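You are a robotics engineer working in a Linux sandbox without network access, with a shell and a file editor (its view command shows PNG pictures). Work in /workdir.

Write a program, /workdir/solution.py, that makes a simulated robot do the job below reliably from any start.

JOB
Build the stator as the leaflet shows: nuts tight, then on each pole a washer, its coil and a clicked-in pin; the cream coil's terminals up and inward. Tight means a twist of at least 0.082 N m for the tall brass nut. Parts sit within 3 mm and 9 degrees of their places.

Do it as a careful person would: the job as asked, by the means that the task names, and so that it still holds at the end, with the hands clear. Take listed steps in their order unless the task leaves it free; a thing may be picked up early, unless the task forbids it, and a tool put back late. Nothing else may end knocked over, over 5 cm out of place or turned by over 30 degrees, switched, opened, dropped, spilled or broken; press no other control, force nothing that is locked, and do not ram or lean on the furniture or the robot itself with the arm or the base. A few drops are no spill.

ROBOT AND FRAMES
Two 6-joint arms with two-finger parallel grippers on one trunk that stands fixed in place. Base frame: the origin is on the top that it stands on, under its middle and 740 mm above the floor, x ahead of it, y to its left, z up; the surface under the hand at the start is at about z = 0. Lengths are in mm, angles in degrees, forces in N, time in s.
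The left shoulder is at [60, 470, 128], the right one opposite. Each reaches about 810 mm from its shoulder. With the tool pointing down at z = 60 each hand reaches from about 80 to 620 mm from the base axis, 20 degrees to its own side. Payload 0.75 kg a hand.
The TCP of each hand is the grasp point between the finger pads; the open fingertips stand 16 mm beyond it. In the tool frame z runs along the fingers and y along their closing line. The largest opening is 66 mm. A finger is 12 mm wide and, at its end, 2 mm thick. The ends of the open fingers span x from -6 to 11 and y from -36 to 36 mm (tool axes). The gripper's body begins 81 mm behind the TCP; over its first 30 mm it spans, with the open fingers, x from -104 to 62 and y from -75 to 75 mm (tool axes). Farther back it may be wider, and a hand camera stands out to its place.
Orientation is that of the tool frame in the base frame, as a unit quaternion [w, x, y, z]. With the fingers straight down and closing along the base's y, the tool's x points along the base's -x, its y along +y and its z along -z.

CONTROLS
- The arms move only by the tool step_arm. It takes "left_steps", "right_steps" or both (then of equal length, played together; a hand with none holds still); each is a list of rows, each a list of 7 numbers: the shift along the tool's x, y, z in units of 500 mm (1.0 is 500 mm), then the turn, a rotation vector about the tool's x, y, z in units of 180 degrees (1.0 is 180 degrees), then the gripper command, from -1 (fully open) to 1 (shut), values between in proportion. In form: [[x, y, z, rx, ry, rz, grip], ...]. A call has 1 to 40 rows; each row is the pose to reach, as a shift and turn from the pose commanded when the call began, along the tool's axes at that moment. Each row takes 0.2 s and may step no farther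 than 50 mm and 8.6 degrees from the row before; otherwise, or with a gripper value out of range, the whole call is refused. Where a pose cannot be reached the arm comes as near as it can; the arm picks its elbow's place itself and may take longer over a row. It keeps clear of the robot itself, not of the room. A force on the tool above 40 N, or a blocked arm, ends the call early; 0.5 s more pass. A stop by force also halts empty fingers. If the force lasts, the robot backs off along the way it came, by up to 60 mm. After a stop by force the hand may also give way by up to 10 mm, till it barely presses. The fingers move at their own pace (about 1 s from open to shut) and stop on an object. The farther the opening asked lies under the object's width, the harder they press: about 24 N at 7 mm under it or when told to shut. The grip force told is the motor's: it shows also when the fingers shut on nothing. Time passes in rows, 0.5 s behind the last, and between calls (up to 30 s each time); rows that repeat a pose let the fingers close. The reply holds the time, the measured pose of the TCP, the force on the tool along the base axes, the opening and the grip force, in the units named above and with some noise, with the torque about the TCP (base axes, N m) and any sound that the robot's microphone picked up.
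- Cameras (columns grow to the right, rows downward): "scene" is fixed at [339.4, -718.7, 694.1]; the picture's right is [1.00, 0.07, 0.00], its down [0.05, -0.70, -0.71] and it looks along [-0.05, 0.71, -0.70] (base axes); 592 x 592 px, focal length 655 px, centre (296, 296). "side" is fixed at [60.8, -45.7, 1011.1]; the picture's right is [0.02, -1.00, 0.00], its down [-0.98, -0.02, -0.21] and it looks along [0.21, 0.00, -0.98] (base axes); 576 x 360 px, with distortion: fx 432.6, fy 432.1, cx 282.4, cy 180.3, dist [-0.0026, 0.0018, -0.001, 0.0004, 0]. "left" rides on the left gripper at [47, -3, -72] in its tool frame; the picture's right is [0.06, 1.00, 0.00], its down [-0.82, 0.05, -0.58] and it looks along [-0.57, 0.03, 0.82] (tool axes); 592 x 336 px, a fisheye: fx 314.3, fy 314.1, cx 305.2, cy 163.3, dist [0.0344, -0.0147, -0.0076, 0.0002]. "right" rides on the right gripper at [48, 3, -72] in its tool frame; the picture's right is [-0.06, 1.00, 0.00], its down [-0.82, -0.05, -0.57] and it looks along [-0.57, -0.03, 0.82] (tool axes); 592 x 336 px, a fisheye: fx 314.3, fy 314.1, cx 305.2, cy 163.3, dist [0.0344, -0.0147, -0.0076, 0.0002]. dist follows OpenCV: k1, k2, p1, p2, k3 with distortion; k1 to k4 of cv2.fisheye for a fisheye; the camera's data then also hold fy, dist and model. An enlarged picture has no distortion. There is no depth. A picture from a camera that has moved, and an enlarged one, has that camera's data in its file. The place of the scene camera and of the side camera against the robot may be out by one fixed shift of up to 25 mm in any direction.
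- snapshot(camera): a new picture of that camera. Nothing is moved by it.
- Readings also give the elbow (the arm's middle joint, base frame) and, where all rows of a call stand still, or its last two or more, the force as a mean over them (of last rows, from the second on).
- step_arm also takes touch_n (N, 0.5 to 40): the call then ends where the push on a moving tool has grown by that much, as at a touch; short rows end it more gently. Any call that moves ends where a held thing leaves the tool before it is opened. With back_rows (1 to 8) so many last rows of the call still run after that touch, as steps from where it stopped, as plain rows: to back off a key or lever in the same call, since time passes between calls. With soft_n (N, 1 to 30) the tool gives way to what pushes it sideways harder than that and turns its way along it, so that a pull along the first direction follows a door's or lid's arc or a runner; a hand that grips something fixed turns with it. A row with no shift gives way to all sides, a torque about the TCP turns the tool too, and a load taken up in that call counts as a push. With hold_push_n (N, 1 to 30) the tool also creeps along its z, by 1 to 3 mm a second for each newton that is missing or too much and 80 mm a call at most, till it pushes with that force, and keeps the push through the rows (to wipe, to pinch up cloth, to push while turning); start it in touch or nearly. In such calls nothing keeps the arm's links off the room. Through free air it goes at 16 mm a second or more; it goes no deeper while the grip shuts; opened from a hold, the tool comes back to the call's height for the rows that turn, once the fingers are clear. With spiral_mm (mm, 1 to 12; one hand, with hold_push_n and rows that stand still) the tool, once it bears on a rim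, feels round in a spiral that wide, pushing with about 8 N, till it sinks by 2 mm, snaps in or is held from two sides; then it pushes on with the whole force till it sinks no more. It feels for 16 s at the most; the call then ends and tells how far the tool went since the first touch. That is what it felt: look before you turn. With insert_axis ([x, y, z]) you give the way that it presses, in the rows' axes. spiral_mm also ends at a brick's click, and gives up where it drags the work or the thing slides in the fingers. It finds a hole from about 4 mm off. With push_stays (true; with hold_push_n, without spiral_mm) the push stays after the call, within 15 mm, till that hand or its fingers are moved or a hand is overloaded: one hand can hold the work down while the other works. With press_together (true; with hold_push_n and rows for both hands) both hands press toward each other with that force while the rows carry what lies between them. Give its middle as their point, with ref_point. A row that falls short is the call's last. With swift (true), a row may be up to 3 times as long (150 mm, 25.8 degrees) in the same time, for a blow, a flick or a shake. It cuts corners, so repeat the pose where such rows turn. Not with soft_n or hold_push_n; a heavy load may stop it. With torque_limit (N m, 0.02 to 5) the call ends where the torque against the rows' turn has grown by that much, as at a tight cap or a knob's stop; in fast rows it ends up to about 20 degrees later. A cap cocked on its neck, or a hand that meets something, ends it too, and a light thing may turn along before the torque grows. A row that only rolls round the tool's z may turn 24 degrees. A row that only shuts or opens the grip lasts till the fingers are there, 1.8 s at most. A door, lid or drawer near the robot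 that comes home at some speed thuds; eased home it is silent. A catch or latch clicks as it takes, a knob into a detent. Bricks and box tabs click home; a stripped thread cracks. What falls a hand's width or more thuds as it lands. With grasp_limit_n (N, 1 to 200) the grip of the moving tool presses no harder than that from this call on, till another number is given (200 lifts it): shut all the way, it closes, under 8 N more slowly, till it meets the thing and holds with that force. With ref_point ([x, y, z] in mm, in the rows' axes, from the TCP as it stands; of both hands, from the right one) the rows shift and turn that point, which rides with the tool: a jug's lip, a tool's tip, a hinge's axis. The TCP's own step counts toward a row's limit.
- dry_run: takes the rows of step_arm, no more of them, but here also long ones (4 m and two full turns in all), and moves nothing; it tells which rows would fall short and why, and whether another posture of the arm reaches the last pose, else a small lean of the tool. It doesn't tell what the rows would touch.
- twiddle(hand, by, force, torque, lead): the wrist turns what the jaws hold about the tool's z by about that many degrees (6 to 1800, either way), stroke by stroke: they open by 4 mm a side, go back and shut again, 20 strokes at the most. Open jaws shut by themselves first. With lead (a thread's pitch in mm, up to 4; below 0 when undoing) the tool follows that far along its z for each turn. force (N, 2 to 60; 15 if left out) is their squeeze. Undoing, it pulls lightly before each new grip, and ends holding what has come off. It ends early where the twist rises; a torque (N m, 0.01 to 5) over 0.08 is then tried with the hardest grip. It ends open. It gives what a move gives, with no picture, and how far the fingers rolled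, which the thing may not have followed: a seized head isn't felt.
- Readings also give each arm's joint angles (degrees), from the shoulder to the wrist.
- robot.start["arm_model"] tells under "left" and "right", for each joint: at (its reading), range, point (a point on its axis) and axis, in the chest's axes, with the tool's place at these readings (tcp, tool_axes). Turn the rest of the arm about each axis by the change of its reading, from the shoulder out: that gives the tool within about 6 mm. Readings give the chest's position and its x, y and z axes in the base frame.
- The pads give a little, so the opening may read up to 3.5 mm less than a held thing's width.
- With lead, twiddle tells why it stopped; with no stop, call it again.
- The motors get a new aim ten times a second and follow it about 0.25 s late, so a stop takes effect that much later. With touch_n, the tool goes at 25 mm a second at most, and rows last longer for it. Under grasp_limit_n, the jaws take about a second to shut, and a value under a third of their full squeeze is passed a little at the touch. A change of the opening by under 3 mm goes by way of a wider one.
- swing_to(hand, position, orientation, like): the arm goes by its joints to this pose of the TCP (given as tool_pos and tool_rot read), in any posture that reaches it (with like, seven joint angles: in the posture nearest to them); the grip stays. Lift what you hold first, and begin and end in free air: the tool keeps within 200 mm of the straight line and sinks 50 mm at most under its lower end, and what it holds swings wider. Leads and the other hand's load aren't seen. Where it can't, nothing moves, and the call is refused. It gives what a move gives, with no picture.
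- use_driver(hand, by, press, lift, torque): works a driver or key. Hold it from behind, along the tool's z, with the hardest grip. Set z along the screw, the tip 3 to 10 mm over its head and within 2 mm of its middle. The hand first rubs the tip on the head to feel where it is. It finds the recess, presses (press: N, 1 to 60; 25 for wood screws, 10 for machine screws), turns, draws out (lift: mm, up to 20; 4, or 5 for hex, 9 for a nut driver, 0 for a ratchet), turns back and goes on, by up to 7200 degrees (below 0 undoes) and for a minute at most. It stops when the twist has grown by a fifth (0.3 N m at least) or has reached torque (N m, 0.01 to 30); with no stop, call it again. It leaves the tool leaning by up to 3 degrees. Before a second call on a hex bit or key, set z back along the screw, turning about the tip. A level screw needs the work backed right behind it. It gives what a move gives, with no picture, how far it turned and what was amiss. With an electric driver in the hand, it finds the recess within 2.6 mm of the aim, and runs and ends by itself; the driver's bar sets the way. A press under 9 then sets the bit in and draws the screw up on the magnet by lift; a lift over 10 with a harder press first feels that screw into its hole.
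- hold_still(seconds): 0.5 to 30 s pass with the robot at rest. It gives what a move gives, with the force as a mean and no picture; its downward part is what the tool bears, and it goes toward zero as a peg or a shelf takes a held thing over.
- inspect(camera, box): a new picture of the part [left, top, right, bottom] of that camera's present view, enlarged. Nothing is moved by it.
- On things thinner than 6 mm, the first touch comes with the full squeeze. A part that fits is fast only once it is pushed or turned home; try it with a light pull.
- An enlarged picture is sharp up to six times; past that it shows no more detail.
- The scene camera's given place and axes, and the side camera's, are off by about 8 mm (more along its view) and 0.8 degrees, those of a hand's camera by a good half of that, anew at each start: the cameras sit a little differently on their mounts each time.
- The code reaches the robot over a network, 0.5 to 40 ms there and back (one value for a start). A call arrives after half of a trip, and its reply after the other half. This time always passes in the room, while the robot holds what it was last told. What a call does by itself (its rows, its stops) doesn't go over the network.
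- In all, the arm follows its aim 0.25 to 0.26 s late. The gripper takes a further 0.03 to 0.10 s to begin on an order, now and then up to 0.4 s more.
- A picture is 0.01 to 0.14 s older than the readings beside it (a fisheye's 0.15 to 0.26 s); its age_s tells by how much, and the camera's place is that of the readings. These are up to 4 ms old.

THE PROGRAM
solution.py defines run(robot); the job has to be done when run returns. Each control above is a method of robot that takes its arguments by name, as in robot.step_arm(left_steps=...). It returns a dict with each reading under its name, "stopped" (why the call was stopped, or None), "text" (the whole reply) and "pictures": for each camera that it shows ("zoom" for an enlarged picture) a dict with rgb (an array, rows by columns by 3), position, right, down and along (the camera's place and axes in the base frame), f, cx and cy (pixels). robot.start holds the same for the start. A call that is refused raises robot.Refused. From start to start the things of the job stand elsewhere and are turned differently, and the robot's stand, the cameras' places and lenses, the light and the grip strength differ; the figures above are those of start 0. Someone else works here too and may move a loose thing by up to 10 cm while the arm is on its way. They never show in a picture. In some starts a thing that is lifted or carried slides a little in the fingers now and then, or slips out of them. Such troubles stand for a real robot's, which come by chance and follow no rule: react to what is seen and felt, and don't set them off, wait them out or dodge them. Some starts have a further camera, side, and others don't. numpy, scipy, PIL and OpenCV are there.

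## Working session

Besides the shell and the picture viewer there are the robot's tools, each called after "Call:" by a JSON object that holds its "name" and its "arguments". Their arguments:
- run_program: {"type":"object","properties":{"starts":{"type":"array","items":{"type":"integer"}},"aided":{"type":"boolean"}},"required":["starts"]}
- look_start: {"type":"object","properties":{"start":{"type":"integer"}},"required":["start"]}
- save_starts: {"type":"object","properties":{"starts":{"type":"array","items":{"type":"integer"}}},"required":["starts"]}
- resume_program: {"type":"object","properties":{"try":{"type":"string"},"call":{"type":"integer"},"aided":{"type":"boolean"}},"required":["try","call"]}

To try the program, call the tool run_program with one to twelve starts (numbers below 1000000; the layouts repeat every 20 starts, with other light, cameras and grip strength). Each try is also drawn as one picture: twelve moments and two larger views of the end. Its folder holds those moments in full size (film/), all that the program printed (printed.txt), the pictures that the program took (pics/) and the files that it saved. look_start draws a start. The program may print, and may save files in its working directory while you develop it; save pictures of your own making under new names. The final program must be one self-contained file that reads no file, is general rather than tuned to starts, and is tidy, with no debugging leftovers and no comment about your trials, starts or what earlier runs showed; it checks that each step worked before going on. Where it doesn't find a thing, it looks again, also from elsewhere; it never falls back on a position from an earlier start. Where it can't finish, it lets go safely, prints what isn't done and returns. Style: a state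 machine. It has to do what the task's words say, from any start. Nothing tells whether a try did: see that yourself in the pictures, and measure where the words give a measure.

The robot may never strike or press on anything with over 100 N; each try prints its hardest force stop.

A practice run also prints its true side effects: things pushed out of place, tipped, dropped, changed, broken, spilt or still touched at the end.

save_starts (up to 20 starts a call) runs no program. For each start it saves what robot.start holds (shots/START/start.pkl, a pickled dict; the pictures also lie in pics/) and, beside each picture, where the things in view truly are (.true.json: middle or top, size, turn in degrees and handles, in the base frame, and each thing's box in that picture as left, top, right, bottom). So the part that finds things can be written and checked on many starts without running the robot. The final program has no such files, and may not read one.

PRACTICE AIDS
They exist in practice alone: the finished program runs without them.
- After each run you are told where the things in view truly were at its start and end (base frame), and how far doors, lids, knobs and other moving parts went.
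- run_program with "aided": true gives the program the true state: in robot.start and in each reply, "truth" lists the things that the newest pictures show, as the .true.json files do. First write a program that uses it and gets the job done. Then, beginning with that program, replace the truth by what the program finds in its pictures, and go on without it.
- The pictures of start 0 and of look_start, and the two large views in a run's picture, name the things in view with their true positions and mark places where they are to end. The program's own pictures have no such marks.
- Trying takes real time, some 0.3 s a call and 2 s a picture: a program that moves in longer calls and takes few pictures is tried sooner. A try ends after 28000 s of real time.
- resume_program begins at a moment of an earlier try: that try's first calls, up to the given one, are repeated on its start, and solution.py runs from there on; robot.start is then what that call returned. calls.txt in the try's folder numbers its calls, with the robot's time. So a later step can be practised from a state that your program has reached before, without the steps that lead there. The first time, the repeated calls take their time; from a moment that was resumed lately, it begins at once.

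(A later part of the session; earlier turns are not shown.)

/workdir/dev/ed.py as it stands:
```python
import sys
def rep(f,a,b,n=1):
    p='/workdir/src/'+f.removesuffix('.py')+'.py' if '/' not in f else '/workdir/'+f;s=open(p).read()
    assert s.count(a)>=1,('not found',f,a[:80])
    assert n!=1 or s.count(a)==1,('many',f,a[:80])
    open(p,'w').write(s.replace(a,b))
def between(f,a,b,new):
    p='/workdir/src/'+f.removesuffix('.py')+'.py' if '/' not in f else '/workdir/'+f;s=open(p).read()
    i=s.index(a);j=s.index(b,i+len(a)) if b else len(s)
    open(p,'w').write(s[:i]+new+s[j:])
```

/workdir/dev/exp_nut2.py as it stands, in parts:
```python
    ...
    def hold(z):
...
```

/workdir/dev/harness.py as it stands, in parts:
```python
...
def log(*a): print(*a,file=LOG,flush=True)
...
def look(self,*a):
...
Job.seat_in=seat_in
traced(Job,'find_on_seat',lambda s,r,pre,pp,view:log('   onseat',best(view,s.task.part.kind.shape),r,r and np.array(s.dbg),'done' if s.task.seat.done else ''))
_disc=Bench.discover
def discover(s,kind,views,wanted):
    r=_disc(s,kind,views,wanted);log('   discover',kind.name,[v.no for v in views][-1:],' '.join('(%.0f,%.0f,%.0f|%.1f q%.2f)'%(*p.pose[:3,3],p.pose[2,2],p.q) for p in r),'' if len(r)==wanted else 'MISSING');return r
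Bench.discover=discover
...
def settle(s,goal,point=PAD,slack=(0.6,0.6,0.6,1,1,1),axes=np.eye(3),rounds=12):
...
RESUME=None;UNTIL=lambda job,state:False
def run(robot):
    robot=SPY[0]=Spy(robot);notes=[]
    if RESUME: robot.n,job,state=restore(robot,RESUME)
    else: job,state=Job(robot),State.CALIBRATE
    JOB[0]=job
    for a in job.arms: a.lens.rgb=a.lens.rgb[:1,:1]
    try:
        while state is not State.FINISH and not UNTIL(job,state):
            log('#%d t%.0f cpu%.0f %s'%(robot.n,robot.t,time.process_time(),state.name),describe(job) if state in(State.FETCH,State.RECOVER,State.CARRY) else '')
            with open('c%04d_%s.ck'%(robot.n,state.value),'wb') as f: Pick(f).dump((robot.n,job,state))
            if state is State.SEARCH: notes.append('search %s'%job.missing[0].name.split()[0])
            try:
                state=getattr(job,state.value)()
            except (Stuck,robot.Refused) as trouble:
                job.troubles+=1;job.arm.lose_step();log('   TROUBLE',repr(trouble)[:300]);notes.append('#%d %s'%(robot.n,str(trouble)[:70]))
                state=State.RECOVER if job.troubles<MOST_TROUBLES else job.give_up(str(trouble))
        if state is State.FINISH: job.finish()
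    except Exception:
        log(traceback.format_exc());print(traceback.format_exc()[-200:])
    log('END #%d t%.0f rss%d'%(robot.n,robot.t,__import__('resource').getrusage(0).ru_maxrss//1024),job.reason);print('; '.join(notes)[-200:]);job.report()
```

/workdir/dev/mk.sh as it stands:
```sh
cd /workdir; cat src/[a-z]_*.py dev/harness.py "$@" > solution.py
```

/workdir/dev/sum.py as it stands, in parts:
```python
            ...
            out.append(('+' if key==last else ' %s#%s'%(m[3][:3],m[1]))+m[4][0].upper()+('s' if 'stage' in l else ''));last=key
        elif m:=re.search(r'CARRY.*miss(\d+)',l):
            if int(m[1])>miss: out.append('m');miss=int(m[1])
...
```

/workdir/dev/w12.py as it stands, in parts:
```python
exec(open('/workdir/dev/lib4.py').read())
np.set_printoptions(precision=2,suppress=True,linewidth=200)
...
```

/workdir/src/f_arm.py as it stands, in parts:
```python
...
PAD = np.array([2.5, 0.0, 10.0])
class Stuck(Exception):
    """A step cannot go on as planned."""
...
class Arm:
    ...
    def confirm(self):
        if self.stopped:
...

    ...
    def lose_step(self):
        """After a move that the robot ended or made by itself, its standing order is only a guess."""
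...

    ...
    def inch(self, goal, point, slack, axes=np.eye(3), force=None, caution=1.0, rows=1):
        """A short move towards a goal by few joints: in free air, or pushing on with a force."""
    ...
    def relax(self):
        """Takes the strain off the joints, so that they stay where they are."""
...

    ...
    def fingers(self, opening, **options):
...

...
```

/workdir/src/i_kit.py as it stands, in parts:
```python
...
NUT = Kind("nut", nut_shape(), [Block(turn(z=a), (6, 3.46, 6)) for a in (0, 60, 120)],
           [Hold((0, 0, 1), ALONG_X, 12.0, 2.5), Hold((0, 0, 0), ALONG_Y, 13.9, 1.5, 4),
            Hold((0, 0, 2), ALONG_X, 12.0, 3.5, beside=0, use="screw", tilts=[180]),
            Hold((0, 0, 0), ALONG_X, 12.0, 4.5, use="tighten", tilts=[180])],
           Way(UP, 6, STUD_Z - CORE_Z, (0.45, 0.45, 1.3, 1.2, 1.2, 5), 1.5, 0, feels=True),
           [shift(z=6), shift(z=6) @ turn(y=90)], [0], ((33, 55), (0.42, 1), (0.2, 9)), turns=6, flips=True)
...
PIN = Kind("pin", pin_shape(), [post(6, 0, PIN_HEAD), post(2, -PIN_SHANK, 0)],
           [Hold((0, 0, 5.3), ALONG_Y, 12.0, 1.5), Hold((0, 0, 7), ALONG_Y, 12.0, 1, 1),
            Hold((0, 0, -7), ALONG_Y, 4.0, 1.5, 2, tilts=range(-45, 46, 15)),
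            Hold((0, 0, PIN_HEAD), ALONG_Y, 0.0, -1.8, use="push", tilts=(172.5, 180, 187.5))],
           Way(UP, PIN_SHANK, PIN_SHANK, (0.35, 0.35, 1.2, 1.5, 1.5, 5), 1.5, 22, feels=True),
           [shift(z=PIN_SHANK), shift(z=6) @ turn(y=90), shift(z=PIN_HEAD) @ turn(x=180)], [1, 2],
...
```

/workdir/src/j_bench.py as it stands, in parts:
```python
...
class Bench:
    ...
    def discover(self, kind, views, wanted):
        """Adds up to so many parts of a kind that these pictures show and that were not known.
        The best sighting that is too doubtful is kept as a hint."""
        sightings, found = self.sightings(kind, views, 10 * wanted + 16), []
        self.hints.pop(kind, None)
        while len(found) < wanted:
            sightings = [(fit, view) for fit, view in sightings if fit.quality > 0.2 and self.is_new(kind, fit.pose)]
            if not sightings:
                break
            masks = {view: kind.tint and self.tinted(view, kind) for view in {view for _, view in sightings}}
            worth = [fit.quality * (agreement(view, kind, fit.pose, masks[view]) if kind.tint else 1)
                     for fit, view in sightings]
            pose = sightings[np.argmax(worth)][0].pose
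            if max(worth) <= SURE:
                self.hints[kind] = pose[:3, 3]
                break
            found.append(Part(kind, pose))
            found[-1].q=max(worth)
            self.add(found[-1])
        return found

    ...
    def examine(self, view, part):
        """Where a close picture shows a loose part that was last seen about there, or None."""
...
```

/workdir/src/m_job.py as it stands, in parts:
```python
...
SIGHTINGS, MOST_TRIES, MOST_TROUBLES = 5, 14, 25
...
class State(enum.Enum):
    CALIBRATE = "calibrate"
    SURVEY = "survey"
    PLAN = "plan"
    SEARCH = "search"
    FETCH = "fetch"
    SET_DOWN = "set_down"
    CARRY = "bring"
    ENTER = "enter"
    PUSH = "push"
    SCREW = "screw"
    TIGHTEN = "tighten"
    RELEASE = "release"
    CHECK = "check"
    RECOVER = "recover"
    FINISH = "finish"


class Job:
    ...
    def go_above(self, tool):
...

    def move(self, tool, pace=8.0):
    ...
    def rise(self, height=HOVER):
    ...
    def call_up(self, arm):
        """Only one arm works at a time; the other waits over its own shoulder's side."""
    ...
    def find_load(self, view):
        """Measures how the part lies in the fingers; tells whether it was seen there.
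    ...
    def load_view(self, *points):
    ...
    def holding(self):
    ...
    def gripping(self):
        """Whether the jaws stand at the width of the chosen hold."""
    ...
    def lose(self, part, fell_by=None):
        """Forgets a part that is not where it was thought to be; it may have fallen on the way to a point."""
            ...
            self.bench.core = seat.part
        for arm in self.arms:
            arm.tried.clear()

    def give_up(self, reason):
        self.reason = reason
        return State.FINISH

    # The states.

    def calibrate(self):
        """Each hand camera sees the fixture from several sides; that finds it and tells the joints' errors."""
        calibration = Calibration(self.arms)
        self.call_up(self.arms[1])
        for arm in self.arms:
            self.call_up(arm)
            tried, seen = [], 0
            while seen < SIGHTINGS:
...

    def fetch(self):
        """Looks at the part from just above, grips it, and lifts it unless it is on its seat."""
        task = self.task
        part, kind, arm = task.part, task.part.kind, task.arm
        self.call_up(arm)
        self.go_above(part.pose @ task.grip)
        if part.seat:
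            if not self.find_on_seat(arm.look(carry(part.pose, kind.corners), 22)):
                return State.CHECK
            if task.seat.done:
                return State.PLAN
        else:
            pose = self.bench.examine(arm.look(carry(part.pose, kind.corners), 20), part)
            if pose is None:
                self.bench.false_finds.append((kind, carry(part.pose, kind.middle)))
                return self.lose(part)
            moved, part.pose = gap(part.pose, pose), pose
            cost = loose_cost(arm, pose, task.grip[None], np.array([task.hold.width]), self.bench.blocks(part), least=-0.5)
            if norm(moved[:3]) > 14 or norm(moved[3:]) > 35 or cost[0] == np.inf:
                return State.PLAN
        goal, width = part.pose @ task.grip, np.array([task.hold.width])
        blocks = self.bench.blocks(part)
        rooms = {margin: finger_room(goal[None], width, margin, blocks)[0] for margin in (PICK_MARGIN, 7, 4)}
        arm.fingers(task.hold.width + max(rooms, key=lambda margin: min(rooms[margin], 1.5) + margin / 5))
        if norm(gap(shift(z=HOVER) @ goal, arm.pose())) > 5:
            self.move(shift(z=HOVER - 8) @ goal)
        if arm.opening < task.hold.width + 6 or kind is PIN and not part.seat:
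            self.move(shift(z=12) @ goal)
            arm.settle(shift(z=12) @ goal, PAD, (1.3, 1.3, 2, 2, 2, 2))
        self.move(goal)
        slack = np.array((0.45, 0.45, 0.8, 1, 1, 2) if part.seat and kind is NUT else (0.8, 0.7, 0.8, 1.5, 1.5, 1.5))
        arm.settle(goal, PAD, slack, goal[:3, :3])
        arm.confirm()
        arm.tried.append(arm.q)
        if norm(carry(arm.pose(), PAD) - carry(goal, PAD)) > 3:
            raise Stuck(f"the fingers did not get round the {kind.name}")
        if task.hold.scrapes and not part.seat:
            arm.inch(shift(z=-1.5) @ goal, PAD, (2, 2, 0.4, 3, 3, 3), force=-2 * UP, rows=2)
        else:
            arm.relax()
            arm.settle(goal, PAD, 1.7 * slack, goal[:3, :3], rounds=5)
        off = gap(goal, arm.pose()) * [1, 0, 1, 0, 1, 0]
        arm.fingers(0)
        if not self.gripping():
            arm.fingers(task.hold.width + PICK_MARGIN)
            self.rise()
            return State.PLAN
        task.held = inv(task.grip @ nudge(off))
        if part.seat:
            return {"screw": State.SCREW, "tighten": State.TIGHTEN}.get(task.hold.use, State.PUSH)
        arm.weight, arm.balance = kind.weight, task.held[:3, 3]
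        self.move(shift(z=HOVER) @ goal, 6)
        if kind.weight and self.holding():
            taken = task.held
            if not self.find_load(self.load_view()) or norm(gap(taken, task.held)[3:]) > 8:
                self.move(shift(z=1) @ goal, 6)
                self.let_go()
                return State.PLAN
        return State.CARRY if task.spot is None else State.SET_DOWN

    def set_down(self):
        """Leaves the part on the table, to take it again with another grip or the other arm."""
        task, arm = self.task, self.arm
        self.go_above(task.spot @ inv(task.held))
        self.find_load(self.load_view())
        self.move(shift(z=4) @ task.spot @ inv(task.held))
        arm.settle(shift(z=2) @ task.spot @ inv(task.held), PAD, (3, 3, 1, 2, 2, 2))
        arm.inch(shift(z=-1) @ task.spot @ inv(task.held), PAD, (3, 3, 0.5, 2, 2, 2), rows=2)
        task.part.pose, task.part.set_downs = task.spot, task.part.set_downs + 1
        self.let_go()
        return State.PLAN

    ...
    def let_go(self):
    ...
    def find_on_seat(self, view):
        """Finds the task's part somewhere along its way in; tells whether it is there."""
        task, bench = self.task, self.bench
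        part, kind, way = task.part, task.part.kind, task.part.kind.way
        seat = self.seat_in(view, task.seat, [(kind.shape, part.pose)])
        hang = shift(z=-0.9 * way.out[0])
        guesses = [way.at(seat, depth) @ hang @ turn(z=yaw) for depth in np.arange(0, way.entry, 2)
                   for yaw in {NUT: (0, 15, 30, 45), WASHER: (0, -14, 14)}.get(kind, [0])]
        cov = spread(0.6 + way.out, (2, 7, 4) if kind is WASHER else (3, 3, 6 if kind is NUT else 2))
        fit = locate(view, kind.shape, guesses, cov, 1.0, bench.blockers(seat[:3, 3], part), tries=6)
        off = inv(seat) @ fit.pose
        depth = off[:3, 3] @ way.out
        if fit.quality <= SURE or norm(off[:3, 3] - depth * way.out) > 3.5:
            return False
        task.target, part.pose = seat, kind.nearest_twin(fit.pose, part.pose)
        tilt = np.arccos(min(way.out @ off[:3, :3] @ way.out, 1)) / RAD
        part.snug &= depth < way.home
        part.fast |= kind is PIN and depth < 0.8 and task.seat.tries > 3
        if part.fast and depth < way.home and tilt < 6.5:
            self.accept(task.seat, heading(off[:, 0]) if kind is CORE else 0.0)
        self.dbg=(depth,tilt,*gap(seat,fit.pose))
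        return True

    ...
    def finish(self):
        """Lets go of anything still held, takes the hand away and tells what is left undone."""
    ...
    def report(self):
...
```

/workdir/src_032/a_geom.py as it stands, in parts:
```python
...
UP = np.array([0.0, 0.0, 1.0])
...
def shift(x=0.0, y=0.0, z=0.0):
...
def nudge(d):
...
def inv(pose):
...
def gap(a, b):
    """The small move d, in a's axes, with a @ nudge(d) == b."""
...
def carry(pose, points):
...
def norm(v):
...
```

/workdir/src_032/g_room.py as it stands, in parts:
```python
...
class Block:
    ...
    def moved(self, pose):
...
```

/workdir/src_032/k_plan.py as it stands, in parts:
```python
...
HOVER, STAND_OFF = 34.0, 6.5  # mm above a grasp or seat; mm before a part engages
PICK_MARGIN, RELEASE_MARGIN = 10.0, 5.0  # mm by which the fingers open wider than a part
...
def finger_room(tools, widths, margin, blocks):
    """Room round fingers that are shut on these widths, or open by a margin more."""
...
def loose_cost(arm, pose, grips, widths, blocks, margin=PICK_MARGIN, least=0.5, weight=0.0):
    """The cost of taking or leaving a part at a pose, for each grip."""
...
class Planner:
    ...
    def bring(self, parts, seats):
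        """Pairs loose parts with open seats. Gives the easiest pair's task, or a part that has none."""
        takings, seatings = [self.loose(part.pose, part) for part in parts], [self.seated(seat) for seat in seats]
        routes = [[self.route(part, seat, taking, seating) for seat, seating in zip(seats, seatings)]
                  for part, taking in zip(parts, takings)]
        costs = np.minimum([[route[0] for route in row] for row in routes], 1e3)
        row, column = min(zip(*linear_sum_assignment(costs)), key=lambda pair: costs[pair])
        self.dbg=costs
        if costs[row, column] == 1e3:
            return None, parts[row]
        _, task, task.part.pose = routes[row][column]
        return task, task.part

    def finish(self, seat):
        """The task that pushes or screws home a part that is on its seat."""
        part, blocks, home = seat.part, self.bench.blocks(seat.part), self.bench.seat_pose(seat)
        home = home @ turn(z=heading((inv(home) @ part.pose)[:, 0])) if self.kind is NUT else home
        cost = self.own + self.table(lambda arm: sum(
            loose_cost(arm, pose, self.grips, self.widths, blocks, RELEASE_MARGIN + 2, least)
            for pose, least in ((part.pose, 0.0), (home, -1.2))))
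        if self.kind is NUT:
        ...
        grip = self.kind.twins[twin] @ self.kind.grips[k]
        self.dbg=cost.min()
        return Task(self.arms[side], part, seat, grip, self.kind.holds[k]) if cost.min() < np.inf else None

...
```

```bash
cd /workdir; cp -r src src_040; cat > /tmp/e1.py <<'EOF'
import sys
sys.path.insert(0,'/workdir/dev')
from ed import *
rep('k_plan',"        self.dbg=costs\n","")
rep('k_plan',"        self.dbg=cost.min()\n","")
rep('m_job',"        self.dbg=(depth,tilt,*gap(seat,fit.pose))\n","")
rep('j_bench',"            found[-1].q=max(worth)\n","")
between('m_job',"    def fetch(self):","    def set_down(self):",'''    def fetch(self):
        """Goes to the part and looks at it from just above; it may have been moved."""
        task, bench = self.task, self.bench
        part, kind, arm = task.part, task.part.kind, task.arm
        self.call_up(arm)
        self.go_above(part.pose @ task.grip)
        view = arm.look(carry(part.pose, kind.corners), 22 if part.seat else 20)
        if part.seat:
            if not self.find_on_seat(view):
                return State.CHECK
            return State.PLAN if task.seat.done else State.GRIP
        pose = bench.examine(view, part)
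        if pose is None:
            bench.false_finds.append((kind, carry(part.pose, kind.middle)))
            return self.lose(part)
        moved, part.pose = gap(part.pose, pose), pose
        cost = loose_cost(arm, pose, task.grip[None], np.array([task.hold.width]), bench.blocks(part), least=-0.5)
        return State.GRIP if norm(moved[:3]) < 14 and norm(moved[3:]) < 35 and cost[0] < np.inf else State.PLAN

    def reach_for(self, goal):
        """Brings the fingers round the part, opened as far as the room there allows."""
        task, arm, part = self.task, self.arm, self.task.part
        width, blocks = task.hold.width, self.bench.blocks(part)
        rooms = {margin: finger_room(goal[None], np.array([width]), margin, blocks)[0] for margin in (PICK_MARGIN, 7, 4)}
        arm.fingers(width + max(rooms, key=lambda margin: min(rooms[margin], 1.5) + margin / 5))
        if norm(gap(shift(z=HOVER) @ goal, arm.pose())) > 5:
            self.move(shift(z=HOVER - 8) @ goal)
        if arm.opening < width + 6 or part.kind is PIN and not part.seat:
            self.move(shift(z=12) @ goal)
            arm.settle(shift(z=12) @ goal, PAD, (1.3, 1.3, 2, 2, 2, 2))
        self.move(goal)

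    def grip(self):
        """Shuts the fingers on the part and checks by their opening that it is between them."""
        task, arm, part = self.task, self.arm, self.task.part
        goal = part.pose @ task.grip
        slack = np.array((0.45, 0.45, 0.8, 1, 1, 2) if part.seat and part.kind is NUT else (0.8, 0.7, 0.8, 1.5, 1.5, 1.5))
        self.reach_for(goal)
        arm.settle(goal, PAD, slack, goal[:3, :3])
        arm.confirm()
        arm.tried.append(arm.q)
        if norm(carry(arm.pose(), PAD) - carry(goal, PAD)) > 3:
            raise Stuck(f"the fingers did not get round the {part.kind.name}")
        if task.hold.scrapes and not part.seat:
            arm.inch(shift(z=-1.5) @ goal, PAD, (2, 2, 0.4, 3, 3, 3), force=-2 * UP, rows=2)
        else:
            arm.relax()
            arm.settle(goal, PAD, 1.7 * slack, goal[:3, :3], rounds=5)
        off = gap(goal, arm.pose()) * [1, 0, 1, 0, 1, 0]
        arm.fingers(0)
        if not self.gripping():
            arm.fingers(task.hold.width + PICK_MARGIN)
            self.rise()
            return State.PLAN
        task.held = inv(task.grip @ nudge(off))
        if part.seat:
            return {"screw": State.SCREW, "tighten": State.TIGHTEN}.get(task.hold.use, State.PUSH)
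        return State.LIFT

    def lift(self):
        """Lifts the part; a heavy one that swings in the fingers is put back and gripped anew."""
        task, arm, kind = self.task, self.arm, self.task.part.kind
        goal, taken = task.part.pose @ task.grip, task.held
        arm.weight, arm.balance = kind.weight, taken[:3, 3]
        self.move(shift(z=HOVER) @ goal, 6)
        if kind.weight and self.holding():
            if not self.find_load(self.load_view()) or norm(gap(taken, task.held)[3:]) > 8:
                self.move(shift(z=1) @ goal, 6)
                self.let_go()
                return State.PLAN
        return State.CARRY if task.spot is None else State.SET_DOWN

''')
rep('m_job','''    FETCH = "fetch"
''','''    FETCH = "fetch"
    GRIP = "grip"
    LIFT = "lift"
''')
rep('m_job','    CARRY = "bring"','    BRING = "bring"')
rep('m_job','State.CARRY','State.BRING',0)
between('m_job',"def run(robot):",None,'''def run(robot):
    job, state = Job(robot), State.CALIBRATE
    troubles = (Stuck, robot.Refused, np.linalg.LinAlgError, cv2.error)
    while state is not State.FINISH:
        try:
            state = getattr(job, state.value)()
        except troubles as trouble:
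            state = job.note_trouble(trouble)
    try:
        job.finish()
    except troubles as trouble:
        print(f"The hand could not be taken away: {trouble}.")
    job.report()
''')
rep('m_job','''    # The states.
''','''    def note_trouble(self, trouble):
        self.troubles += 1
        self.arm.lose_step()
        return State.RECOVER if self.troubles < MOST_TROUBLES else self.give_up(str(trouble))

    # The states.
''')
rep('dev/harness.py',"r,r and np.array(s.dbg),'done'","r,r and gap(s.task.target,s.task.part.pose),'done'")
rep('dev/harness.py',"'(%.0f,%.0f,%.0f|%.1f q%.2f)'%(*p.pose[:3,3],p.pose[2,2],p.q)","'(%.0f,%.0f,%.0f|%.1f)'%(*p.pose[:3,3],p.pose[2,2])")
rep('dev/harness.py',"State.CARRY","State.BRING")
rep('dev/harness.py',"""                job.troubles+=1;job.arm.lose_step();log(""","""                log(""")
rep('dev/harness.py',"state=State.RECOVER if job.troubles<MOST_TROUBLES else job.give_up(str(trouble))","state=job.note_trouble(trouble)")
rep('dev/sum.py',"CARRY.*miss","(?:CARRY|BRING).*miss")
EOF
python /tmp/e1.py; grep -n "State.CARRY\|dbg" src/*.py dev/harness.py; awk 'length>120' src/*.py | wc -l; python -m pyflakes --version 2>&1 | head -1; sh dev/mk.sh; python -c "import solution" && echo ok
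```

```text
19
python3.13: No module named pyflakes
ok
```

Call:
{"name": "run_program", "arguments": {"starts": [41,43,44,46,47,49,50,51,53,57,58,59]}}

```text
start 41: the program ran to its end; ended at 1876 s after 1140 calls; force stops 0; side effects: none; picture: runs/041_start41/film.png
truly, at the start (base frame, mm): five-pole core middle [526.0, 252.0, 6.0], turned 86.0 degrees; red pole washer middle [170.0, -124.0, 19.0], turned -102.0 degrees; cream source coil middle [225.0, 111.0, 18.0], turned -145.0 degrees; red pole washer middle [164.0, -156.0, 19.0], turned -102.0 degrees; copper lighting coil middle [344.0, 147.0, 15.0], turned 92.0 degrees; red pole washer middle [157.0, -187.0, 19.0], turned -102.0 degrees; green charging coil middle [331.0, 189.0, 15.0], turned 86.0 degrees; red pole washer middle [151.0, -218.0, 19.0], turned -102.0 degrees; green charging coil middle [122.0, 294.0, 15.0], turned -23.0 degrees; red pole washer middle [144.0, -249.0, 19.0], turned -102.0 degrees; copper lighting coil middle [451.0, -37.0, 15.0], turned -171.0 degrees; black pickup middle [241.0, -32.0, 14.0], turned -165.0 degrees; tall brass nut middle [316.0, 75.0, 6.0], turned -86.0 degrees; tall brass nut middle [540.0, -325.0, 6.0], turned 84.0 degrees; yellow locking pin middle [446.0, -155.0, 11.0], turned 100.0 degrees; yellow locking pin middle [436.0, -106.0, 11.0], turned 110.0 degrees
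truly, at the end (base frame, mm): five-pole core middle [345.0, -50.0, 48.0], turned -91.0 degrees; red pole washer middle [338.0, -77.0, 47.0], turned -109.0 degrees; cream source coil middle [310.0, -50.0, 51.0], turned 180.0 degrees; red pole washer middle [372.0, -66.0, 47.0], turned -36.0 degrees; copper lighting coil middle [337.0, -12.0, 47.0], turned 107.0 degrees; red pole washer middle [319.0, -49.0, 47.0], turned 180.0 degrees; green charging coil middle [381.0, -28.0, 47.0], turned -144.0 degrees; red pole washer middle [371.0, -33.0, 47.0], turned -145.0 degrees; green charging coil middle [380.0, -74.0, 47.0], turned 147.0 degrees; red pole washer middle [340.0, -22.0, 47.0], turned -73.0 degrees; copper lighting coil middle [335.0, -87.0, 47.0], turned -109.0 degrees; black pickup middle [410.0, -50.0, 40.0], turned -90.0 degrees; tall brass nut middle [355.0, -30.0, 60.0], turned -22.0 degrees; tall brass nut middle [355.0, -71.0, 60.0], turned 123.0 degrees; yellow locking pin middle [293.0, -49.0, 54.0], turned -90.0 degrees; yellow locking pin middle [331.0, -102.0, 54.0], turned 70.0 degrees
#74 the fingers did not get round the core; #700 the left arm was stopped: stopped in row 9 (left hand): the held thing; search cream
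The stator is built.

start 43: the program ran to its end; ended at 1762 s after 1051 calls; force stops 0; side effects: none; picture: runs/041_start43/film.png
truly, at the start (base frame, mm): five-pole core middle [289.0, 210.0, 6.0], turned -125.0 degrees; red pole washer middle [289.0, -191.0, 19.0], turned -98.0 degrees; cream source coil middle [218.0, -13.0, 18.0], turned -4.0 degrees; red pole washer middle [285.0, -222.0, 19.0], turned -98.0 degrees; copper lighting coil middle [242.0, 68.0, 15.0], turned 43.0 degrees; red pole washer middle [281.0, -254.0, 19.0], turned -98.0 degrees; green charging coil middle [164.0, -168.0, 15.0], turned -85.0 degrees; red pole washer middle [276.0, -286.0, 19.0], turned -98.0 degrees; green charging coil middle [340.0, 87.0, 15.0], turned -70.0 degrees; red pole washer middle [272.0, -318.0, 19.0], turned -98.0 degrees; copper lighting coil middle [81.0, 47.0, 15.0], turned -154.0 degrees; black pickup middle [594.0, -317.0, 14.0], turned -54.0 degrees; tall brass nut middle [258.0, -143.0, 6.0], turned 80.0 degrees; tall brass nut middle [403.0, 60.0, 6.0], turned -35.0 degrees; yellow locking pin middle [554.0, -217.0, 11.0], turned 79.0 degrees; yellow locking pin middle [470.0, -383.0, 11.0], turned -21.0 degrees
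truly, at the end (base frame, mm): five-pole core middle [344.0, -50.0, 48.0], turned -89.0 degrees; red pole washer middle [319.0, -50.0, 47.0], turned -179.0 degrees; cream source coil middle [310.0, -50.0, 51.0], turned -179.0 degrees; red pole washer middle [372.0, -66.0, 47.0], turned -35.0 degrees; copper lighting coil middle [335.0, -13.0, 47.0], turned 108.0 degrees; red pole washer middle [372.0, -34.0, 47.0], turned -143.0 degrees; green charging coil middle [380.0, -27.0, 47.0], turned -143.0 degrees; red pole washer middle [340.0, -78.0, 47.0], turned -107.0 degrees; green charging coil middle [379.0, -73.0, 47.0], turned -35.0 degrees; red pole washer middle [340.0, -22.0, 47.0], turned 109.0 degrees; copper lighting coil middle [337.0, -87.0, 47.0], turned 73.0 degrees; black pickup middle [410.0, -50.0, 40.0], turned 91.0 degrees; tall brass nut middle [355.0, -71.0, 60.0], turned 61.0 degrees; tall brass nut middle [355.0, -30.0, 60.0], turned -136.0 degrees; yellow locking pin middle [393.0, -82.0, 54.0], turned 101.0 degrees; yellow locking pin middle [293.0, -50.0, 54.0], turned -124.0 degrees

The stator is built.

start 44: the program ran to its end; ended at 1680 s after 993 calls; force stops 0; side effects: none; picture: runs/041_start44/film.png
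truly, at the start (base frame, mm): five-pole core middle [421.0, 267.0, 6.0], turned 5.0 degrees; red pole washer middle [170.0, -142.0, 19.0], turned -106.0 degrees; cream source coil middle [409.0, 108.0, 18.0], turned -121.0 degrees; red pole washer middle [161.0, -173.0, 19.0], turned -106.0 degrees; copper lighting coil middle [298.0, 261.0, 15.0], turned -171.0 degrees; red pole washer middle [152.0, -204.0, 19.0], turned -106.0 degrees; green charging coil middle [244.0, 131.0, 15.0], turned -136.0 degrees; red pole washer middle [144.0, -234.0, 19.0], turned -106.0 degrees; green charging coil middle [254.0, 38.0, 15.0], turned -157.0 degrees; red pole washer middle [135.0, -265.0, 19.0], turned -106.0 degrees; copper lighting coil middle [130.0, -54.0, 15.0], turned 53.0 degrees; black pickup middle [476.0, -227.0, 14.0], turned 42.0 degrees; tall brass nut middle [462.0, -378.0, 6.0], turned -129.0 degrees; tall brass nut middle [348.0, -368.0, 6.0], turned -164.0 degrees; yellow locking pin middle [440.0, 38.0, 11.0], turned 88.0 degrees; yellow locking pin middle [345.0, 118.0, 11.0], turned -88.0 degrees
truly, at the end (base frame, mm): five-pole core middle [345.0, -50.0, 48.0], turned -89.0 degrees; red pole washer middle [340.0, -22.0, 47.0], turned -71.0 degrees; cream source coil middle [310.0, -51.0, 51.0], turned -178.0 degrees; red pole washer middle [371.0, -67.0, 47.0], turned -36.0 degrees; copper lighting coil middle [336.0, -13.0, 47.0], turned -71.0 degrees; red pole washer middle [319.0, -51.0, 47.0], turned -178.0 degrees; green charging coil middle [380.0, -73.0, 47.0], turned -36.0 degrees; red pole washer middle [339.0, -77.0, 47.0], turned -107.0 degrees; green charging coil middle [379.0, -26.0, 47.0], turned -143.0 degrees; red pole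 washer middle [372.0, -33.0, 47.0], turned -143.0 degrees; copper lighting coil middle [336.0, -87.0, 47.0], turned 73.0 degrees; black pickup middle [410.0, -50.0, 40.0], turned -90.0 degrees; tall brass nut middle [355.0, -30.0, 60.0], turned -33.0 degrees; tall brass nut middle [355.0, -70.0, 60.0], turned 60.0 degrees; yellow locking pin middle [330.0, 3.0, 54.0], turned 127.0 degrees; yellow locking pin middle [293.0, -51.0, 54.0], turned -127.0 degrees
#91 the right arm was stopped: stopped in row 16 (right hand): the held th; search core; search washer
The stator is built.

start 46: the program ran to its end; ended at 1589 s after 941 calls; force stops 0; side effects: none; picture: runs/041_start46/film.png
truly, at the start (base frame, mm): five-pole core middle [306.0, 221.0, 6.0], turned -9.0 degrees; red pole washer middle [225.0, -122.0, 19.0], turned -82.0 degrees; cream source coil middle [116.0, 161.0, 18.0], turned -147.0 degrees; red pole washer middle [230.0, -154.0, 19.0], turned -82.0 degrees; copper lighting coil middle [195.0, 53.0, 15.0], turned -153.0 degrees; red pole washer middle [234.0, -186.0, 19.0], turned -82.0 degrees; green charging coil middle [139.0, 277.0, 15.0], turned 88.0 degrees; red pole washer middle [239.0, -217.0, 19.0], turned -82.0 degrees; green charging coil middle [352.0, 338.0, 15.0], turned 24.0 degrees; red pole washer middle [243.0, -249.0, 19.0], turned -82.0 degrees; copper lighting coil middle [272.0, 338.0, 15.0], turned -143.0 degrees; black pickup middle [394.0, -343.0, 14.0], turned -97.0 degrees; tall brass nut middle [418.0, -188.0, 6.0], turned 50.0 degrees; tall brass nut middle [298.0, 128.0, 6.0], turned -73.0 degrees; yellow locking pin middle [64.0, 54.0, 11.0], turned -77.0 degrees; yellow locking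 pin middle [108.0, -274.0, 11.0], turned -97.0 degrees
truly, at the end (base frame, mm): five-pole core middle [294.0, 0.0, 48.0], turned -91.0 degrees; red pole washer middle [289.0, 27.0, 47.0], turned -73.0 degrees; cream source coil middle [260.0, 0.0, 51.0], turned 179.0 degrees; red pole washer middle [288.0, -27.0, 47.0], turned -109.0 degrees; copper lighting coil middle [285.0, -37.0, 47.0], turned -109.0 degrees; red pole washer middle [269.0, 1.0, 47.0], turned 179.0 degrees; green charging coil middle [330.0, 22.0, 47.0], turned 35.0 degrees; red pole washer middle [321.0, 17.0, 47.0], turned -145.0 degrees; green charging coil middle [329.0, -24.0, 47.0], turned -36.0 degrees; red pole washer middle [321.0, -18.0, 47.0], turned -36.0 degrees; copper lighting coil middle [286.0, 37.0, 47.0], turned 107.0 degrees; black pickup middle [360.0, -1.0, 40.0], turned 90.0 degrees; tall brass nut middle [305.0, -21.0, 60.0], turned 21.0 degrees; tall brass nut middle [305.0, 20.0, 60.0], turned -34.0 degrees; yellow locking pin middle [343.0, 32.0, 54.0], turned -124.0 degrees; yellow locking pin middle [342.0, -33.0, 54.0], turned 94.0 degrees
#850 the left arm was stopped: out of reach
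The stator is built.

start 47: the program ran to its end; ended at 1584 s after 939 calls; force stops 0; side effects: none; picture: runs/041_start47/film.png
truly, at the start (base frame, mm): five-pole core middle [366.0, 69.0, 6.0], turned 121.0 degrees; red pole washer middle [198.0, -235.0, 19.0], turned -76.0 degrees; cream source coil middle [394.0, -168.0, 18.0], turned -18.0 degrees; red pole washer middle [206.0, -266.0, 19.0], turned -76.0 degrees; copper lighting coil middle [97.0, -19.0, 15.0], turned -141.0 degrees; red pole washer middle [213.0, -297.0, 19.0], turned -76.0 degrees; green charging coil middle [191.0, 41.0, 15.0], turned 13.0 degrees; red pole washer middle [221.0, -328.0, 19.0], turned -76.0 degrees; green charging coil middle [372.0, -239.0, 15.0], turned -42.0 degrees; red pole washer middle [229.0, -359.0, 19.0], turned -76.0 degrees; copper lighting coil middle [207.0, -42.0, 15.0], turned 171.0 degrees; black pickup middle [389.0, -446.0, 14.0], turned 145.0 degrees; tall brass nut middle [139.0, -134.0, 6.0], turned -164.0 degrees; tall brass nut middle [434.0, -131.0, 6.0], turned 66.0 degrees; yellow locking pin middle [138.0, -4.0, 11.0], turned -4.0 degrees; yellow locking pin middle [337.0, -416.0, 11.0], turned 36.0 degrees
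truly, at the end (base frame, mm): five-pole core middle [294.0, -100.0, 48.0], turned -90.0 degrees; red pole washer middle [269.0, -100.0, 47.0], turned -180.0 degrees; cream source coil middle [260.0, -101.0, 51.0], turned -180.0 degrees; red pole washer middle [288.0, -73.0, 47.0], turned -73.0 degrees; copper lighting coil middle [285.0, -137.0, 47.0], turned 72.0 degrees; red pole washer middle [288.0, -128.0, 47.0], turned -108.0 degrees; green charging coil middle [329.0, -77.0, 47.0], turned -144.0 degrees; red pole washer middle [321.0, -117.0, 47.0], turned -35.0 degrees; green charging coil middle [330.0, -123.0, 47.0], turned 145.0 degrees; red pole washer middle [320.0, -83.0, 47.0], turned 36.0 degrees; copper lighting coil middle [285.0, -63.0, 47.0], turned 107.0 degrees; black pickup middle [360.0, -100.0, 40.0], turned 90.0 degrees; tall brass nut middle [305.0, -80.0, 60.0], turned -82.0 degrees; tall brass nut middle [305.0, -121.0, 60.0], turned -165.0 degrees; yellow locking pin middle [280.0, -48.0, 54.0], turned -103.0 degrees; yellow locking pin middle [343.0, -133.0, 54.0], turned -173.0 degrees

The stator is built.

start 49: the program ran to its end; ended at 1855 s after 1087 calls; force stops 0; side effects: none; picture: runs/041_start49/film.png
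truly, at the start (base frame, mm): five-pole core middle [442.0, 247.0, 6.0], turned 2.0 degrees; red pole washer middle [147.0, -7.0, 19.0], turned -81.0 degrees; cream source coil middle [204.0, 84.0, 18.0], turned 3.0 degrees; red pole washer middle [152.0, -39.0, 19.0], turned -81.0 degrees; copper lighting coil middle [124.0, 69.0, 15.0], turned -42.0 degrees; red pole washer middle [157.0, -71.0, 19.0], turned -81.0 degrees; green charging coil middle [337.0, 206.0, 15.0], turned -112.0 degrees; red pole washer middle [162.0, -102.0, 19.0], turned -81.0 degrees; green charging coil middle [459.0, 132.0, 15.0], turned -167.0 degrees; red pole washer middle [167.0, -134.0, 19.0], turned -81.0 degrees; copper lighting coil middle [481.0, 6.0, 15.0], turned 104.0 degrees; black pickup middle [465.0, 55.0, 14.0], turned -127.0 degrees; tall brass nut middle [216.0, 40.0, 6.0], turned 51.0 degrees; tall brass nut middle [535.0, -211.0, 6.0], turned -29.0 degrees; yellow locking pin middle [429.0, -232.0, 11.0], turned 168.0 degrees; yellow locking pin middle [272.0, -103.0, 11.0], turned -29.0 degrees
truly, at the end (base frame, mm): five-pole core middle [344.0, 50.0, 48.0], turned -90.0 degrees; red pole washer middle [371.0, 32.0, 47.0], turned -36.0 degrees; cream source coil middle [310.0, 50.0, 51.0], turned 180.0 degrees; red pole washer middle [319.0, 49.0, 47.0], turned 0.0 degrees; copper lighting coil middle [336.0, 13.0, 47.0], turned -108.0 degrees; red pole washer middle [340.0, 77.0, 47.0], turned -72.0 degrees; green charging coil middle [379.0, 26.0, 47.0], turned -36.0 degrees; red pole washer middle [372.0, 66.0, 47.0], turned -144.0 degrees; green charging coil middle [380.0, 73.0, 47.0], turned 36.0 degrees; red pole washer middle [339.0, 23.0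, 47.0], turned -108.0 degrees; copper lighting coil middle [336.0, 87.0, 47.0], turned 108.0 degrees; black pickup middle [410.0, 50.0, 40.0], turned 89.0 degrees; tall brass nut middle [355.0, 70.0, 60.0], turned -77.0 degrees; tall brass nut middle [355.0, 29.0, 60.0], turned -41.0 degrees; yellow locking pin middle [293.0, 50.0, 54.0], turned 64.0 degrees; yellow locking pin middle [393.0, 82.0, 54.0], turned -107.0 degrees
search nut; #758 the left arm was stopped: stopped in row 9 (left hand): the held thing; search green; search pin
The stator is built.

start 50: the program ran to its end; ended at 1763 s after 1017 calls; force stops 0; side effects: none; picture: runs/041_start50/film.png
truly, at the start (base frame, mm): five-pole core middle [58.0, 148.0, 6.0], turned 26.0 degrees; red pole washer middle [196.0, -156.0, 19.0], turned -113.0 degrees; cream source coil middle [396.0, 1.0, 18.0], turned 139.0 degrees; red pole washer middle [183.0, -186.0, 19.0], turned -113.0 degrees; copper lighting coil middle [128.0, -34.0, 15.0], turned 79.0 degrees; red pole washer middle [171.0, -215.0, 19.0], turned -113.0 degrees; green charging coil middle [216.0, 0.0, 15.0], turned -10.0 degrees; red pole washer middle [158.0, -245.0, 19.0], turned -113.0 degrees; green charging coil middle [386.0, 212.0, 15.0], turned -22.0 degrees; red pole washer middle [146.0, -274.0, 19.0], turned -113.0 degrees; copper lighting coil middle [181.0, -91.0, 15.0], turned -60.0 degrees; black pickup middle [55.0, -231.0, 14.0], turned 170.0 degrees; tall brass nut middle [193.0, -47.0, 6.0], turned -70.0 degrees; tall brass nut middle [431.0, -173.0, 6.0], turned 2.0 degrees; yellow locking pin middle [400.0, 76.0, 6.0], turned 125.0 degrees; yellow locking pin middle [425.0,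 93.0, 11.0], turned -32.0 degrees
truly, at the end (base frame, mm): five-pole core middle [295.0, 0.0, 48.0], turned -90.0 degrees; red pole washer middle [270.0, -1.0, 47.0], turned -180.0 degrees; cream source coil middle [260.0, -1.0, 51.0], turned -180.0 degrees; copper lighting coil middle [285.0, 37.0, 47.0], turned 108.0 degrees; red pole washer middle [322.0, 16.0, 47.0], turned -144.0 degrees; green charging coil middle [330.0, -23.0, 47.0], turned 144.0 degrees; red pole washer middle [288.0, 27.0, 47.0], turned -72.0 degrees; green charging coil middle [330.0, 22.0, 47.0], turned -144.0 degrees; red pole washer middle [321.0, -18.0, 47.0], turned -36.0 degrees; copper lighting coil middle [286.0, -37.0, 47.0], turned 72.0 degrees; black pickup middle [360.0, 0.0, 40.0], turned 91.0 degrees; tall brass nut middle [305.0, 20.0, 60.0], turned 24.0 degrees; tall brass nut middle [305.0, -21.0, 60.0], turned 18.0 degrees; yellow locking pin middle [343.0, 33.0, 54.0], turned 110.0 degrees; yellow locking pin middle [281.0, 53.0, 54.0], turned -133.0 degrees; yellow locking pin middle [343.0, -33.0, 54.0], turned -105.0 degrees
search copper
The stator is built.

start 51: the program ran to its end; ended at 1668 s after 984 calls; force stops 0; side effects: none; picture: runs/041_start51/film.png
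truly, at the start (base frame, mm): five-pole core middle [292.0, 253.0, 6.0], turned -67.0 degrees; red pole washer middle [175.0, -220.0, 19.0], turned -74.0 degrees; cream source coil middle [202.0, -77.0, 18.0], turned 53.0 degrees; red pole washer middle [184.0, -251.0, 19.0], turned -74.0 degrees; copper lighting coil middle [294.0, 124.0, 15.0], turned 91.0 degrees; red pole washer middle [193.0, -282.0, 19.0], turned -74.0 degrees; green charging coil middle [168.0, -146.0, 15.0], turned -97.0 degrees; red pole washer middle [201.0, -312.0, 19.0], turned -74.0 degrees; green charging coil middle [146.0, 0.0, 15.0], turned -39.0 degrees; red pole washer middle [210.0, -343.0, 19.0], turned -74.0 degrees; copper lighting coil middle [221.0, 96.0, 15.0], turned 4.0 degrees; black pickup middle [407.0, -51.0, 14.0], turned -18.0 degrees; tall brass nut middle [93.0, -63.0, 6.0], turned -50.0 degrees; tall brass nut middle [101.0, -276.0, 6.0], turned 38.0 degrees; yellow locking pin middle [541.0, -371.0, 11.0], turned -96.0 degrees; yellow locking pin middle [401.0, -356.0, 11.0], turned -67.0 degrees
truly, at the end (base frame, mm): five-pole core middle [294.0, -50.0, 48.0], turned -90.0 degrees; red pole washer middle [289.0, -78.0, 47.0], turned 72.0 degrees; cream source coil middle [260.0, -51.0, 51.0], turned -179.0 degrees; red pole washer middle [290.0, -23.0, 47.0], turned 108.0 degrees; copper lighting coil middle [286.0, -13.0, 47.0], turned 108.0 degrees; red pole washer middle [269.0, -50.0, 47.0], turned -180.0 degrees; green charging coil middle [330.0, -74.0, 47.0], turned -36.0 degrees; red pole washer middle [321.0, -68.0, 47.0], turned 145.0 degrees; green charging coil middle [329.0, -27.0, 47.0], turned -144.0 degrees; red pole washer middle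 [321.0, -33.0, 47.0], turned 36.0 degrees; copper lighting coil middle [285.0, -87.0, 47.0], turned 72.0 degrees; black pickup middle [360.0, -50.0, 40.0], turned 91.0 degrees; tall brass nut middle [305.0, -71.0, 60.0], turned -38.0 degrees; tall brass nut middle [305.0, -30.0, 60.0], turned -37.0 degrees; yellow locking pin middle [343.0, -18.0, 55.0], turned 161.0 degrees; yellow locking pin middle [242.0, -50.0, 54.0], turned 58.0 degrees
search pin
The stator is built.

start 53: the program ran to its end; ended at 1718 s after 1040 calls; force stops 0; side effects: none; picture: runs/041_start53/film.png
truly, at the start (base frame, mm): five-pole core middle [348.0, 294.0, 6.0], turned 52.0 degrees; red pole washer middle [246.0, -187.0, 19.0], turned -101.0 degrees; cream source coil middle [134.0, 174.0, 18.0], turned -138.0 degrees; red pole washer middle [240.0, -218.0, 19.0], turned -101.0 degrees; copper lighting coil middle [188.0, 0.0, 15.0], turned -72.0 degrees; red pole washer middle [234.0, -250.0, 19.0], turned -101.0 degrees; green charging coil middle [374.0, 157.0, 15.0], turned -133.0 degrees; red pole washer middle [228.0, -281.0, 19.0], turned -101.0 degrees; green charging coil middle [421.0, 72.0, 15.0], turned 127.0 degrees; red pole washer middle [221.0, -313.0, 19.0], turned -101.0 degrees; copper lighting coil middle [268.0, 167.0, 15.0], turned -2.0 degrees; black pickup middle [116.0, -134.0, 14.0], turned 178.0 degrees; tall brass nut middle [435.0, -276.0, 6.0], turned -12.0 degrees; tall brass nut middle [450.0, -350.0, 6.0], turned 124.0 degrees; yellow locking pin middle [322.0, 137.0, 11.0], turned 4.0 degrees; yellow locking pin middle [446.0, -1.0, 11.0], turned -8.0 degrees
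truly, at the end (base frame, mm): five-pole core middle [294.0, 0.0, 48.0], turned -91.0 degrees; red pole washer middle [289.0, -27.0, 47.0], turned -109.0 degrees; cream source coil middle [260.0, 0.0, 51.0], turned 179.0 degrees; red pole washer middle [289.0, 27.0, 47.0], turned -73.0 degrees; copper lighting coil middle [285.0, -37.0, 47.0], turned 71.0 degrees; red pole washer middle [322.0, 17.0, 47.0], turned -144.0 degrees; green charging coil middle [329.0, -24.0, 47.0], turned -37.0 degrees; red pole washer middle [320.0, -18.0, 47.0], turned 143.0 degrees; green charging coil middle [330.0, 23.0, 47.0], turned 36.0 degrees; red pole washer middle [269.0, 0.0, 47.0], turned 179.0 degrees; copper lighting coil middle [287.0, 38.0, 47.0], turned 107.0 degrees; black pickup middle [360.0, 0.0, 40.0], turned 90.0 degrees; tall brass nut middle [305.0, 20.0, 60.0], turned -37.0 degrees; tall brass nut middle [305.0, -21.0, 60.0], turned -45.0 degrees; yellow locking pin middle [343.0, 32.0, 54.0], turned 60.0 degrees; yellow locking pin middle [242.0, 1.0, 54.0], turned 56.0 degrees
search green
The stator is built.

start 57: the program ran to its end; ended at 1635 s after 994 calls; force stops 0; side effects: none; picture: runs/041_start57/film.png
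truly, at the start (base frame, mm): five-pole core middle [434.0, 213.0, 6.0], turned 106.0 degrees; red pole washer middle [251.0, -231.0, 19.0], turned -91.0 degrees; cream source coil middle [299.0, 110.0, 18.0], turned -86.0 degrees; red pole washer middle [250.0, -263.0, 19.0], turned -91.0 degrees; copper lighting coil middle [445.0, 77.0, 15.0], turned -85.0 degrees; red pole washer middle [250.0, -295.0, 19.0], turned -91.0 degrees; green charging coil middle [212.0, 213.0, 15.0], turned -138.0 degrees; red pole washer middle [249.0, -327.0, 19.0], turned -91.0 degrees; green charging coil middle [224.0, -93.0, 15.0], turned 150.0 degrees; red pole washer middle [249.0, -359.0, 19.0], turned -91.0 degrees; copper lighting coil middle [439.0, 0.0, 15.0], turned 165.0 degrees; black pickup middle [429.0, -337.0, 14.0], turned 131.0 degrees; tall brass nut middle [121.0, -279.0, 6.0], turned -165.0 degrees; tall brass nut middle [351.0, 105.0, 6.0], turned 70.0 degrees; yellow locking pin middle [187.0, -140.0, 11.0], turned 87.0 degrees; yellow locking pin middle [252.0, 71.0, 11.0], turned 34.0 degrees
truly, at the end (base frame, mm): five-pole core middle [344.0, -50.0, 48.0], turned -90.0 degrees; red pole washer middle [338.0, -23.0, 47.0], turned -72.0 degrees; cream source coil middle [310.0, -50.0, 51.0], turned -180.0 degrees; red pole washer middle [339.0, -77.0, 47.0], turned 72.0 degrees; copper lighting coil middle [335.0, -13.0, 47.0], turned -72.0 degrees; red pole washer middle [371.0, -33.0, 47.0], turned 36.0 degrees; green charging coil middle [380.0, -27.0, 47.0], turned 36.0 degrees; red pole washer middle [319.0, -51.0, 47.0], turned -180.0 degrees; green charging coil middle [380.0, -74.0, 47.0], turned 144.0 degrees; red pole washer middle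 [371.0, -68.0, 47.0], turned -36.0 degrees; copper lighting coil middle [335.0, -87.0, 47.0], turned -108.0 degrees; black pickup middle [410.0, -51.0, 40.0], turned 90.0 degrees; tall brass nut middle [355.0, -71.0, 60.0], turned -122.0 degrees; tall brass nut middle [355.0, -30.0, 60.0], turned -80.0 degrees; yellow locking pin middle [331.0, -103.0, 54.0], turned 167.0 degrees; yellow locking pin middle [331.0, 3.0, 54.0], turned -79.0 degrees

The stator is built.

start 58: the program ran to its end; ended at 1533 s after 943 calls; force stops 0; side effects: none; picture: runs/041_start58/film.png
truly, at the start (base frame, mm): five-pole core middle [370.0, 247.0, 6.0], turned -83.0 degrees; red pole washer middle [224.0, -198.0, 19.0], turned -95.0 degrees; cream source coil middle [203.0, 111.0, 18.0], turned -171.0 degrees; red pole washer middle [221.0, -230.0, 19.0], turned -95.0 degrees; copper lighting coil middle [100.0, 179.0, 15.0], turned -179.0 degrees; red pole washer middle [218.0, -262.0, 19.0], turned -95.0 degrees; green charging coil middle [209.0, 304.0, 15.0], turned -162.0 degrees; red pole washer middle [216.0, -294.0, 19.0], turned -95.0 degrees; green charging coil middle [381.0, -124.0, 15.0], turned 19.0 degrees; red pole washer middle [213.0, -325.0, 19.0], turned -95.0 degrees; copper lighting coil middle [264.0, 316.0, 15.0], turned -58.0 degrees; black pickup middle [428.0, -125.0, 14.0], turned 71.0 degrees; tall brass nut middle [383.0, 59.0, 6.0], turned 52.0 degrees; tall brass nut middle [445.0, 32.0, 6.0], turned 108.0 degrees; yellow locking pin middle [449.0, -76.0, 11.0], turned 4.0 degrees; yellow locking pin middle [251.0, 119.0, 11.0], turned 64.0 degrees
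truly, at the end (base frame, mm): five-pole core middle [294.0, 0.0, 48.0], turned -89.0 degrees; red pole washer middle [288.0, 27.0, 47.0], turned -71.0 degrees; cream source coil middle [260.0, 0.0, 51.0], turned 180.0 degrees; red pole washer middle [269.0, 1.0, 47.0], turned 0.0 degrees; copper lighting coil middle [286.0, -37.0, 47.0], turned 73.0 degrees; red pole washer middle [321.0, -16.0, 47.0], turned 145.0 degrees; green charging coil middle [329.0, 24.0, 47.0], turned -144.0 degrees; red pole washer middle [321.0, 18.0, 47.0], turned -143.0 degrees; green charging coil middle [330.0, -22.0, 47.0], turned 145.0 degrees; red pole washer middle [289.0, -27.0, 47.0], turned -107.0 degrees; copper lighting coil middle [286.0, 37.0, 47.0], turned -71.0 degrees; black pickup middle [360.0, 0.0, 40.0], turned -90.0 degrees; tall brass nut middle [305.0, 20.0, 60.0], turned 84.0 degrees; tall brass nut middle [305.0, -21.0, 60.0], turned 67.0 degrees; yellow locking pin middle [242.0, 0.0, 54.0], turned -55.0 degrees; yellow locking pin middle [342.0, 34.0, 54.0], turned -144.0 degrees
search washer; search core
The stator is built.

start 59: the program ran to its end; ended at 1792 s after 1089 calls; force stops 0; side effects: none; picture: runs/041_start59/film.png
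truly, at the start (base frame, mm): five-pole core middle [369.0, 208.0, 6.0], turned -46.0 degrees; red pole washer middle [279.0, -220.0, 19.0], turned -81.0 degrees; cream source coil middle [217.0, -65.0, 18.0], turned -81.0 degrees; red pole washer middle [284.0, -251.0, 19.0], turned -81.0 degrees; copper lighting coil middle [166.0, -13.0, 15.0], turned -35.0 degrees; red pole washer middle [289.0, -283.0, 19.0], turned -81.0 degrees; green charging coil middle [129.0, 237.0, 15.0], turned 105.0 degrees; red pole washer middle [294.0, -314.0, 19.0], turned -81.0 degrees; green charging coil middle [276.0, 62.0, 15.0], turned 56.0 degrees; red pole washer middle [299.0, -346.0, 19.0], turned -81.0 degrees; copper lighting coil middle [89.0, 24.0, 15.0], turned 10.0 degrees; black pickup middle [162.0, -201.0, 14.0], turned -102.0 degrees; tall brass nut middle [263.0, -24.0, 6.0], turned 82.0 degrees; tall brass nut middle [501.0, -24.0, 6.0], turned 41.0 degrees; yellow locking pin middle [470.0, -34.0, 11.0], turned 18.0 degrees; yellow locking pin middle [167.0, -131.0, 11.0], turned 74.0 degrees
truly, at the end (base frame, mm): five-pole core middle [345.0, -50.0, 48.0], turned -90.0 degrees; red pole washer middle [371.0, -32.0, 47.0], turned -144.0 degrees; cream source coil middle [310.0, -49.0, 51.0], turned 180.0 degrees; red pole washer middle [319.0, -49.0, 47.0], turned 180.0 degrees; copper lighting coil middle [335.0, -87.0, 47.0], turned -108.0 degrees; red pole washer middle [339.0, -77.0, 47.0], turned 72.0 degrees; green charging coil middle [380.0, -27.0, 47.0], turned -144.0 degrees; red pole washer middle [340.0, -23.0, 47.0], turned -72.0 degrees; green charging coil middle [380.0, -74.0, 47.0], turned 144.0 degrees; red pole washer middle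 [371.0, -67.0, 47.0], turned 144.0 degrees; copper lighting coil middle [337.0, -13.0, 47.0], turned 108.0 degrees; black pickup middle [410.0, -51.0, 40.0], turned 90.0 degrees; tall brass nut middle [355.0, -71.0, 60.0], turned -102.0 degrees; tall brass nut middle [355.0, -30.0, 60.0], turned -17.0 degrees; yellow locking pin middle [393.0, -83.0, 54.0], turned 114.0 degrees; yellow locking pin middle [293.0, -50.0, 54.0], turned 14.0 degrees
#746 the right arm was stopped: stopped in row 8 (right hand): the held thi; search copper; #863 the right arm was stopped: stopped in row 9 (right hand): the held thi; search green
The stator is built.
```

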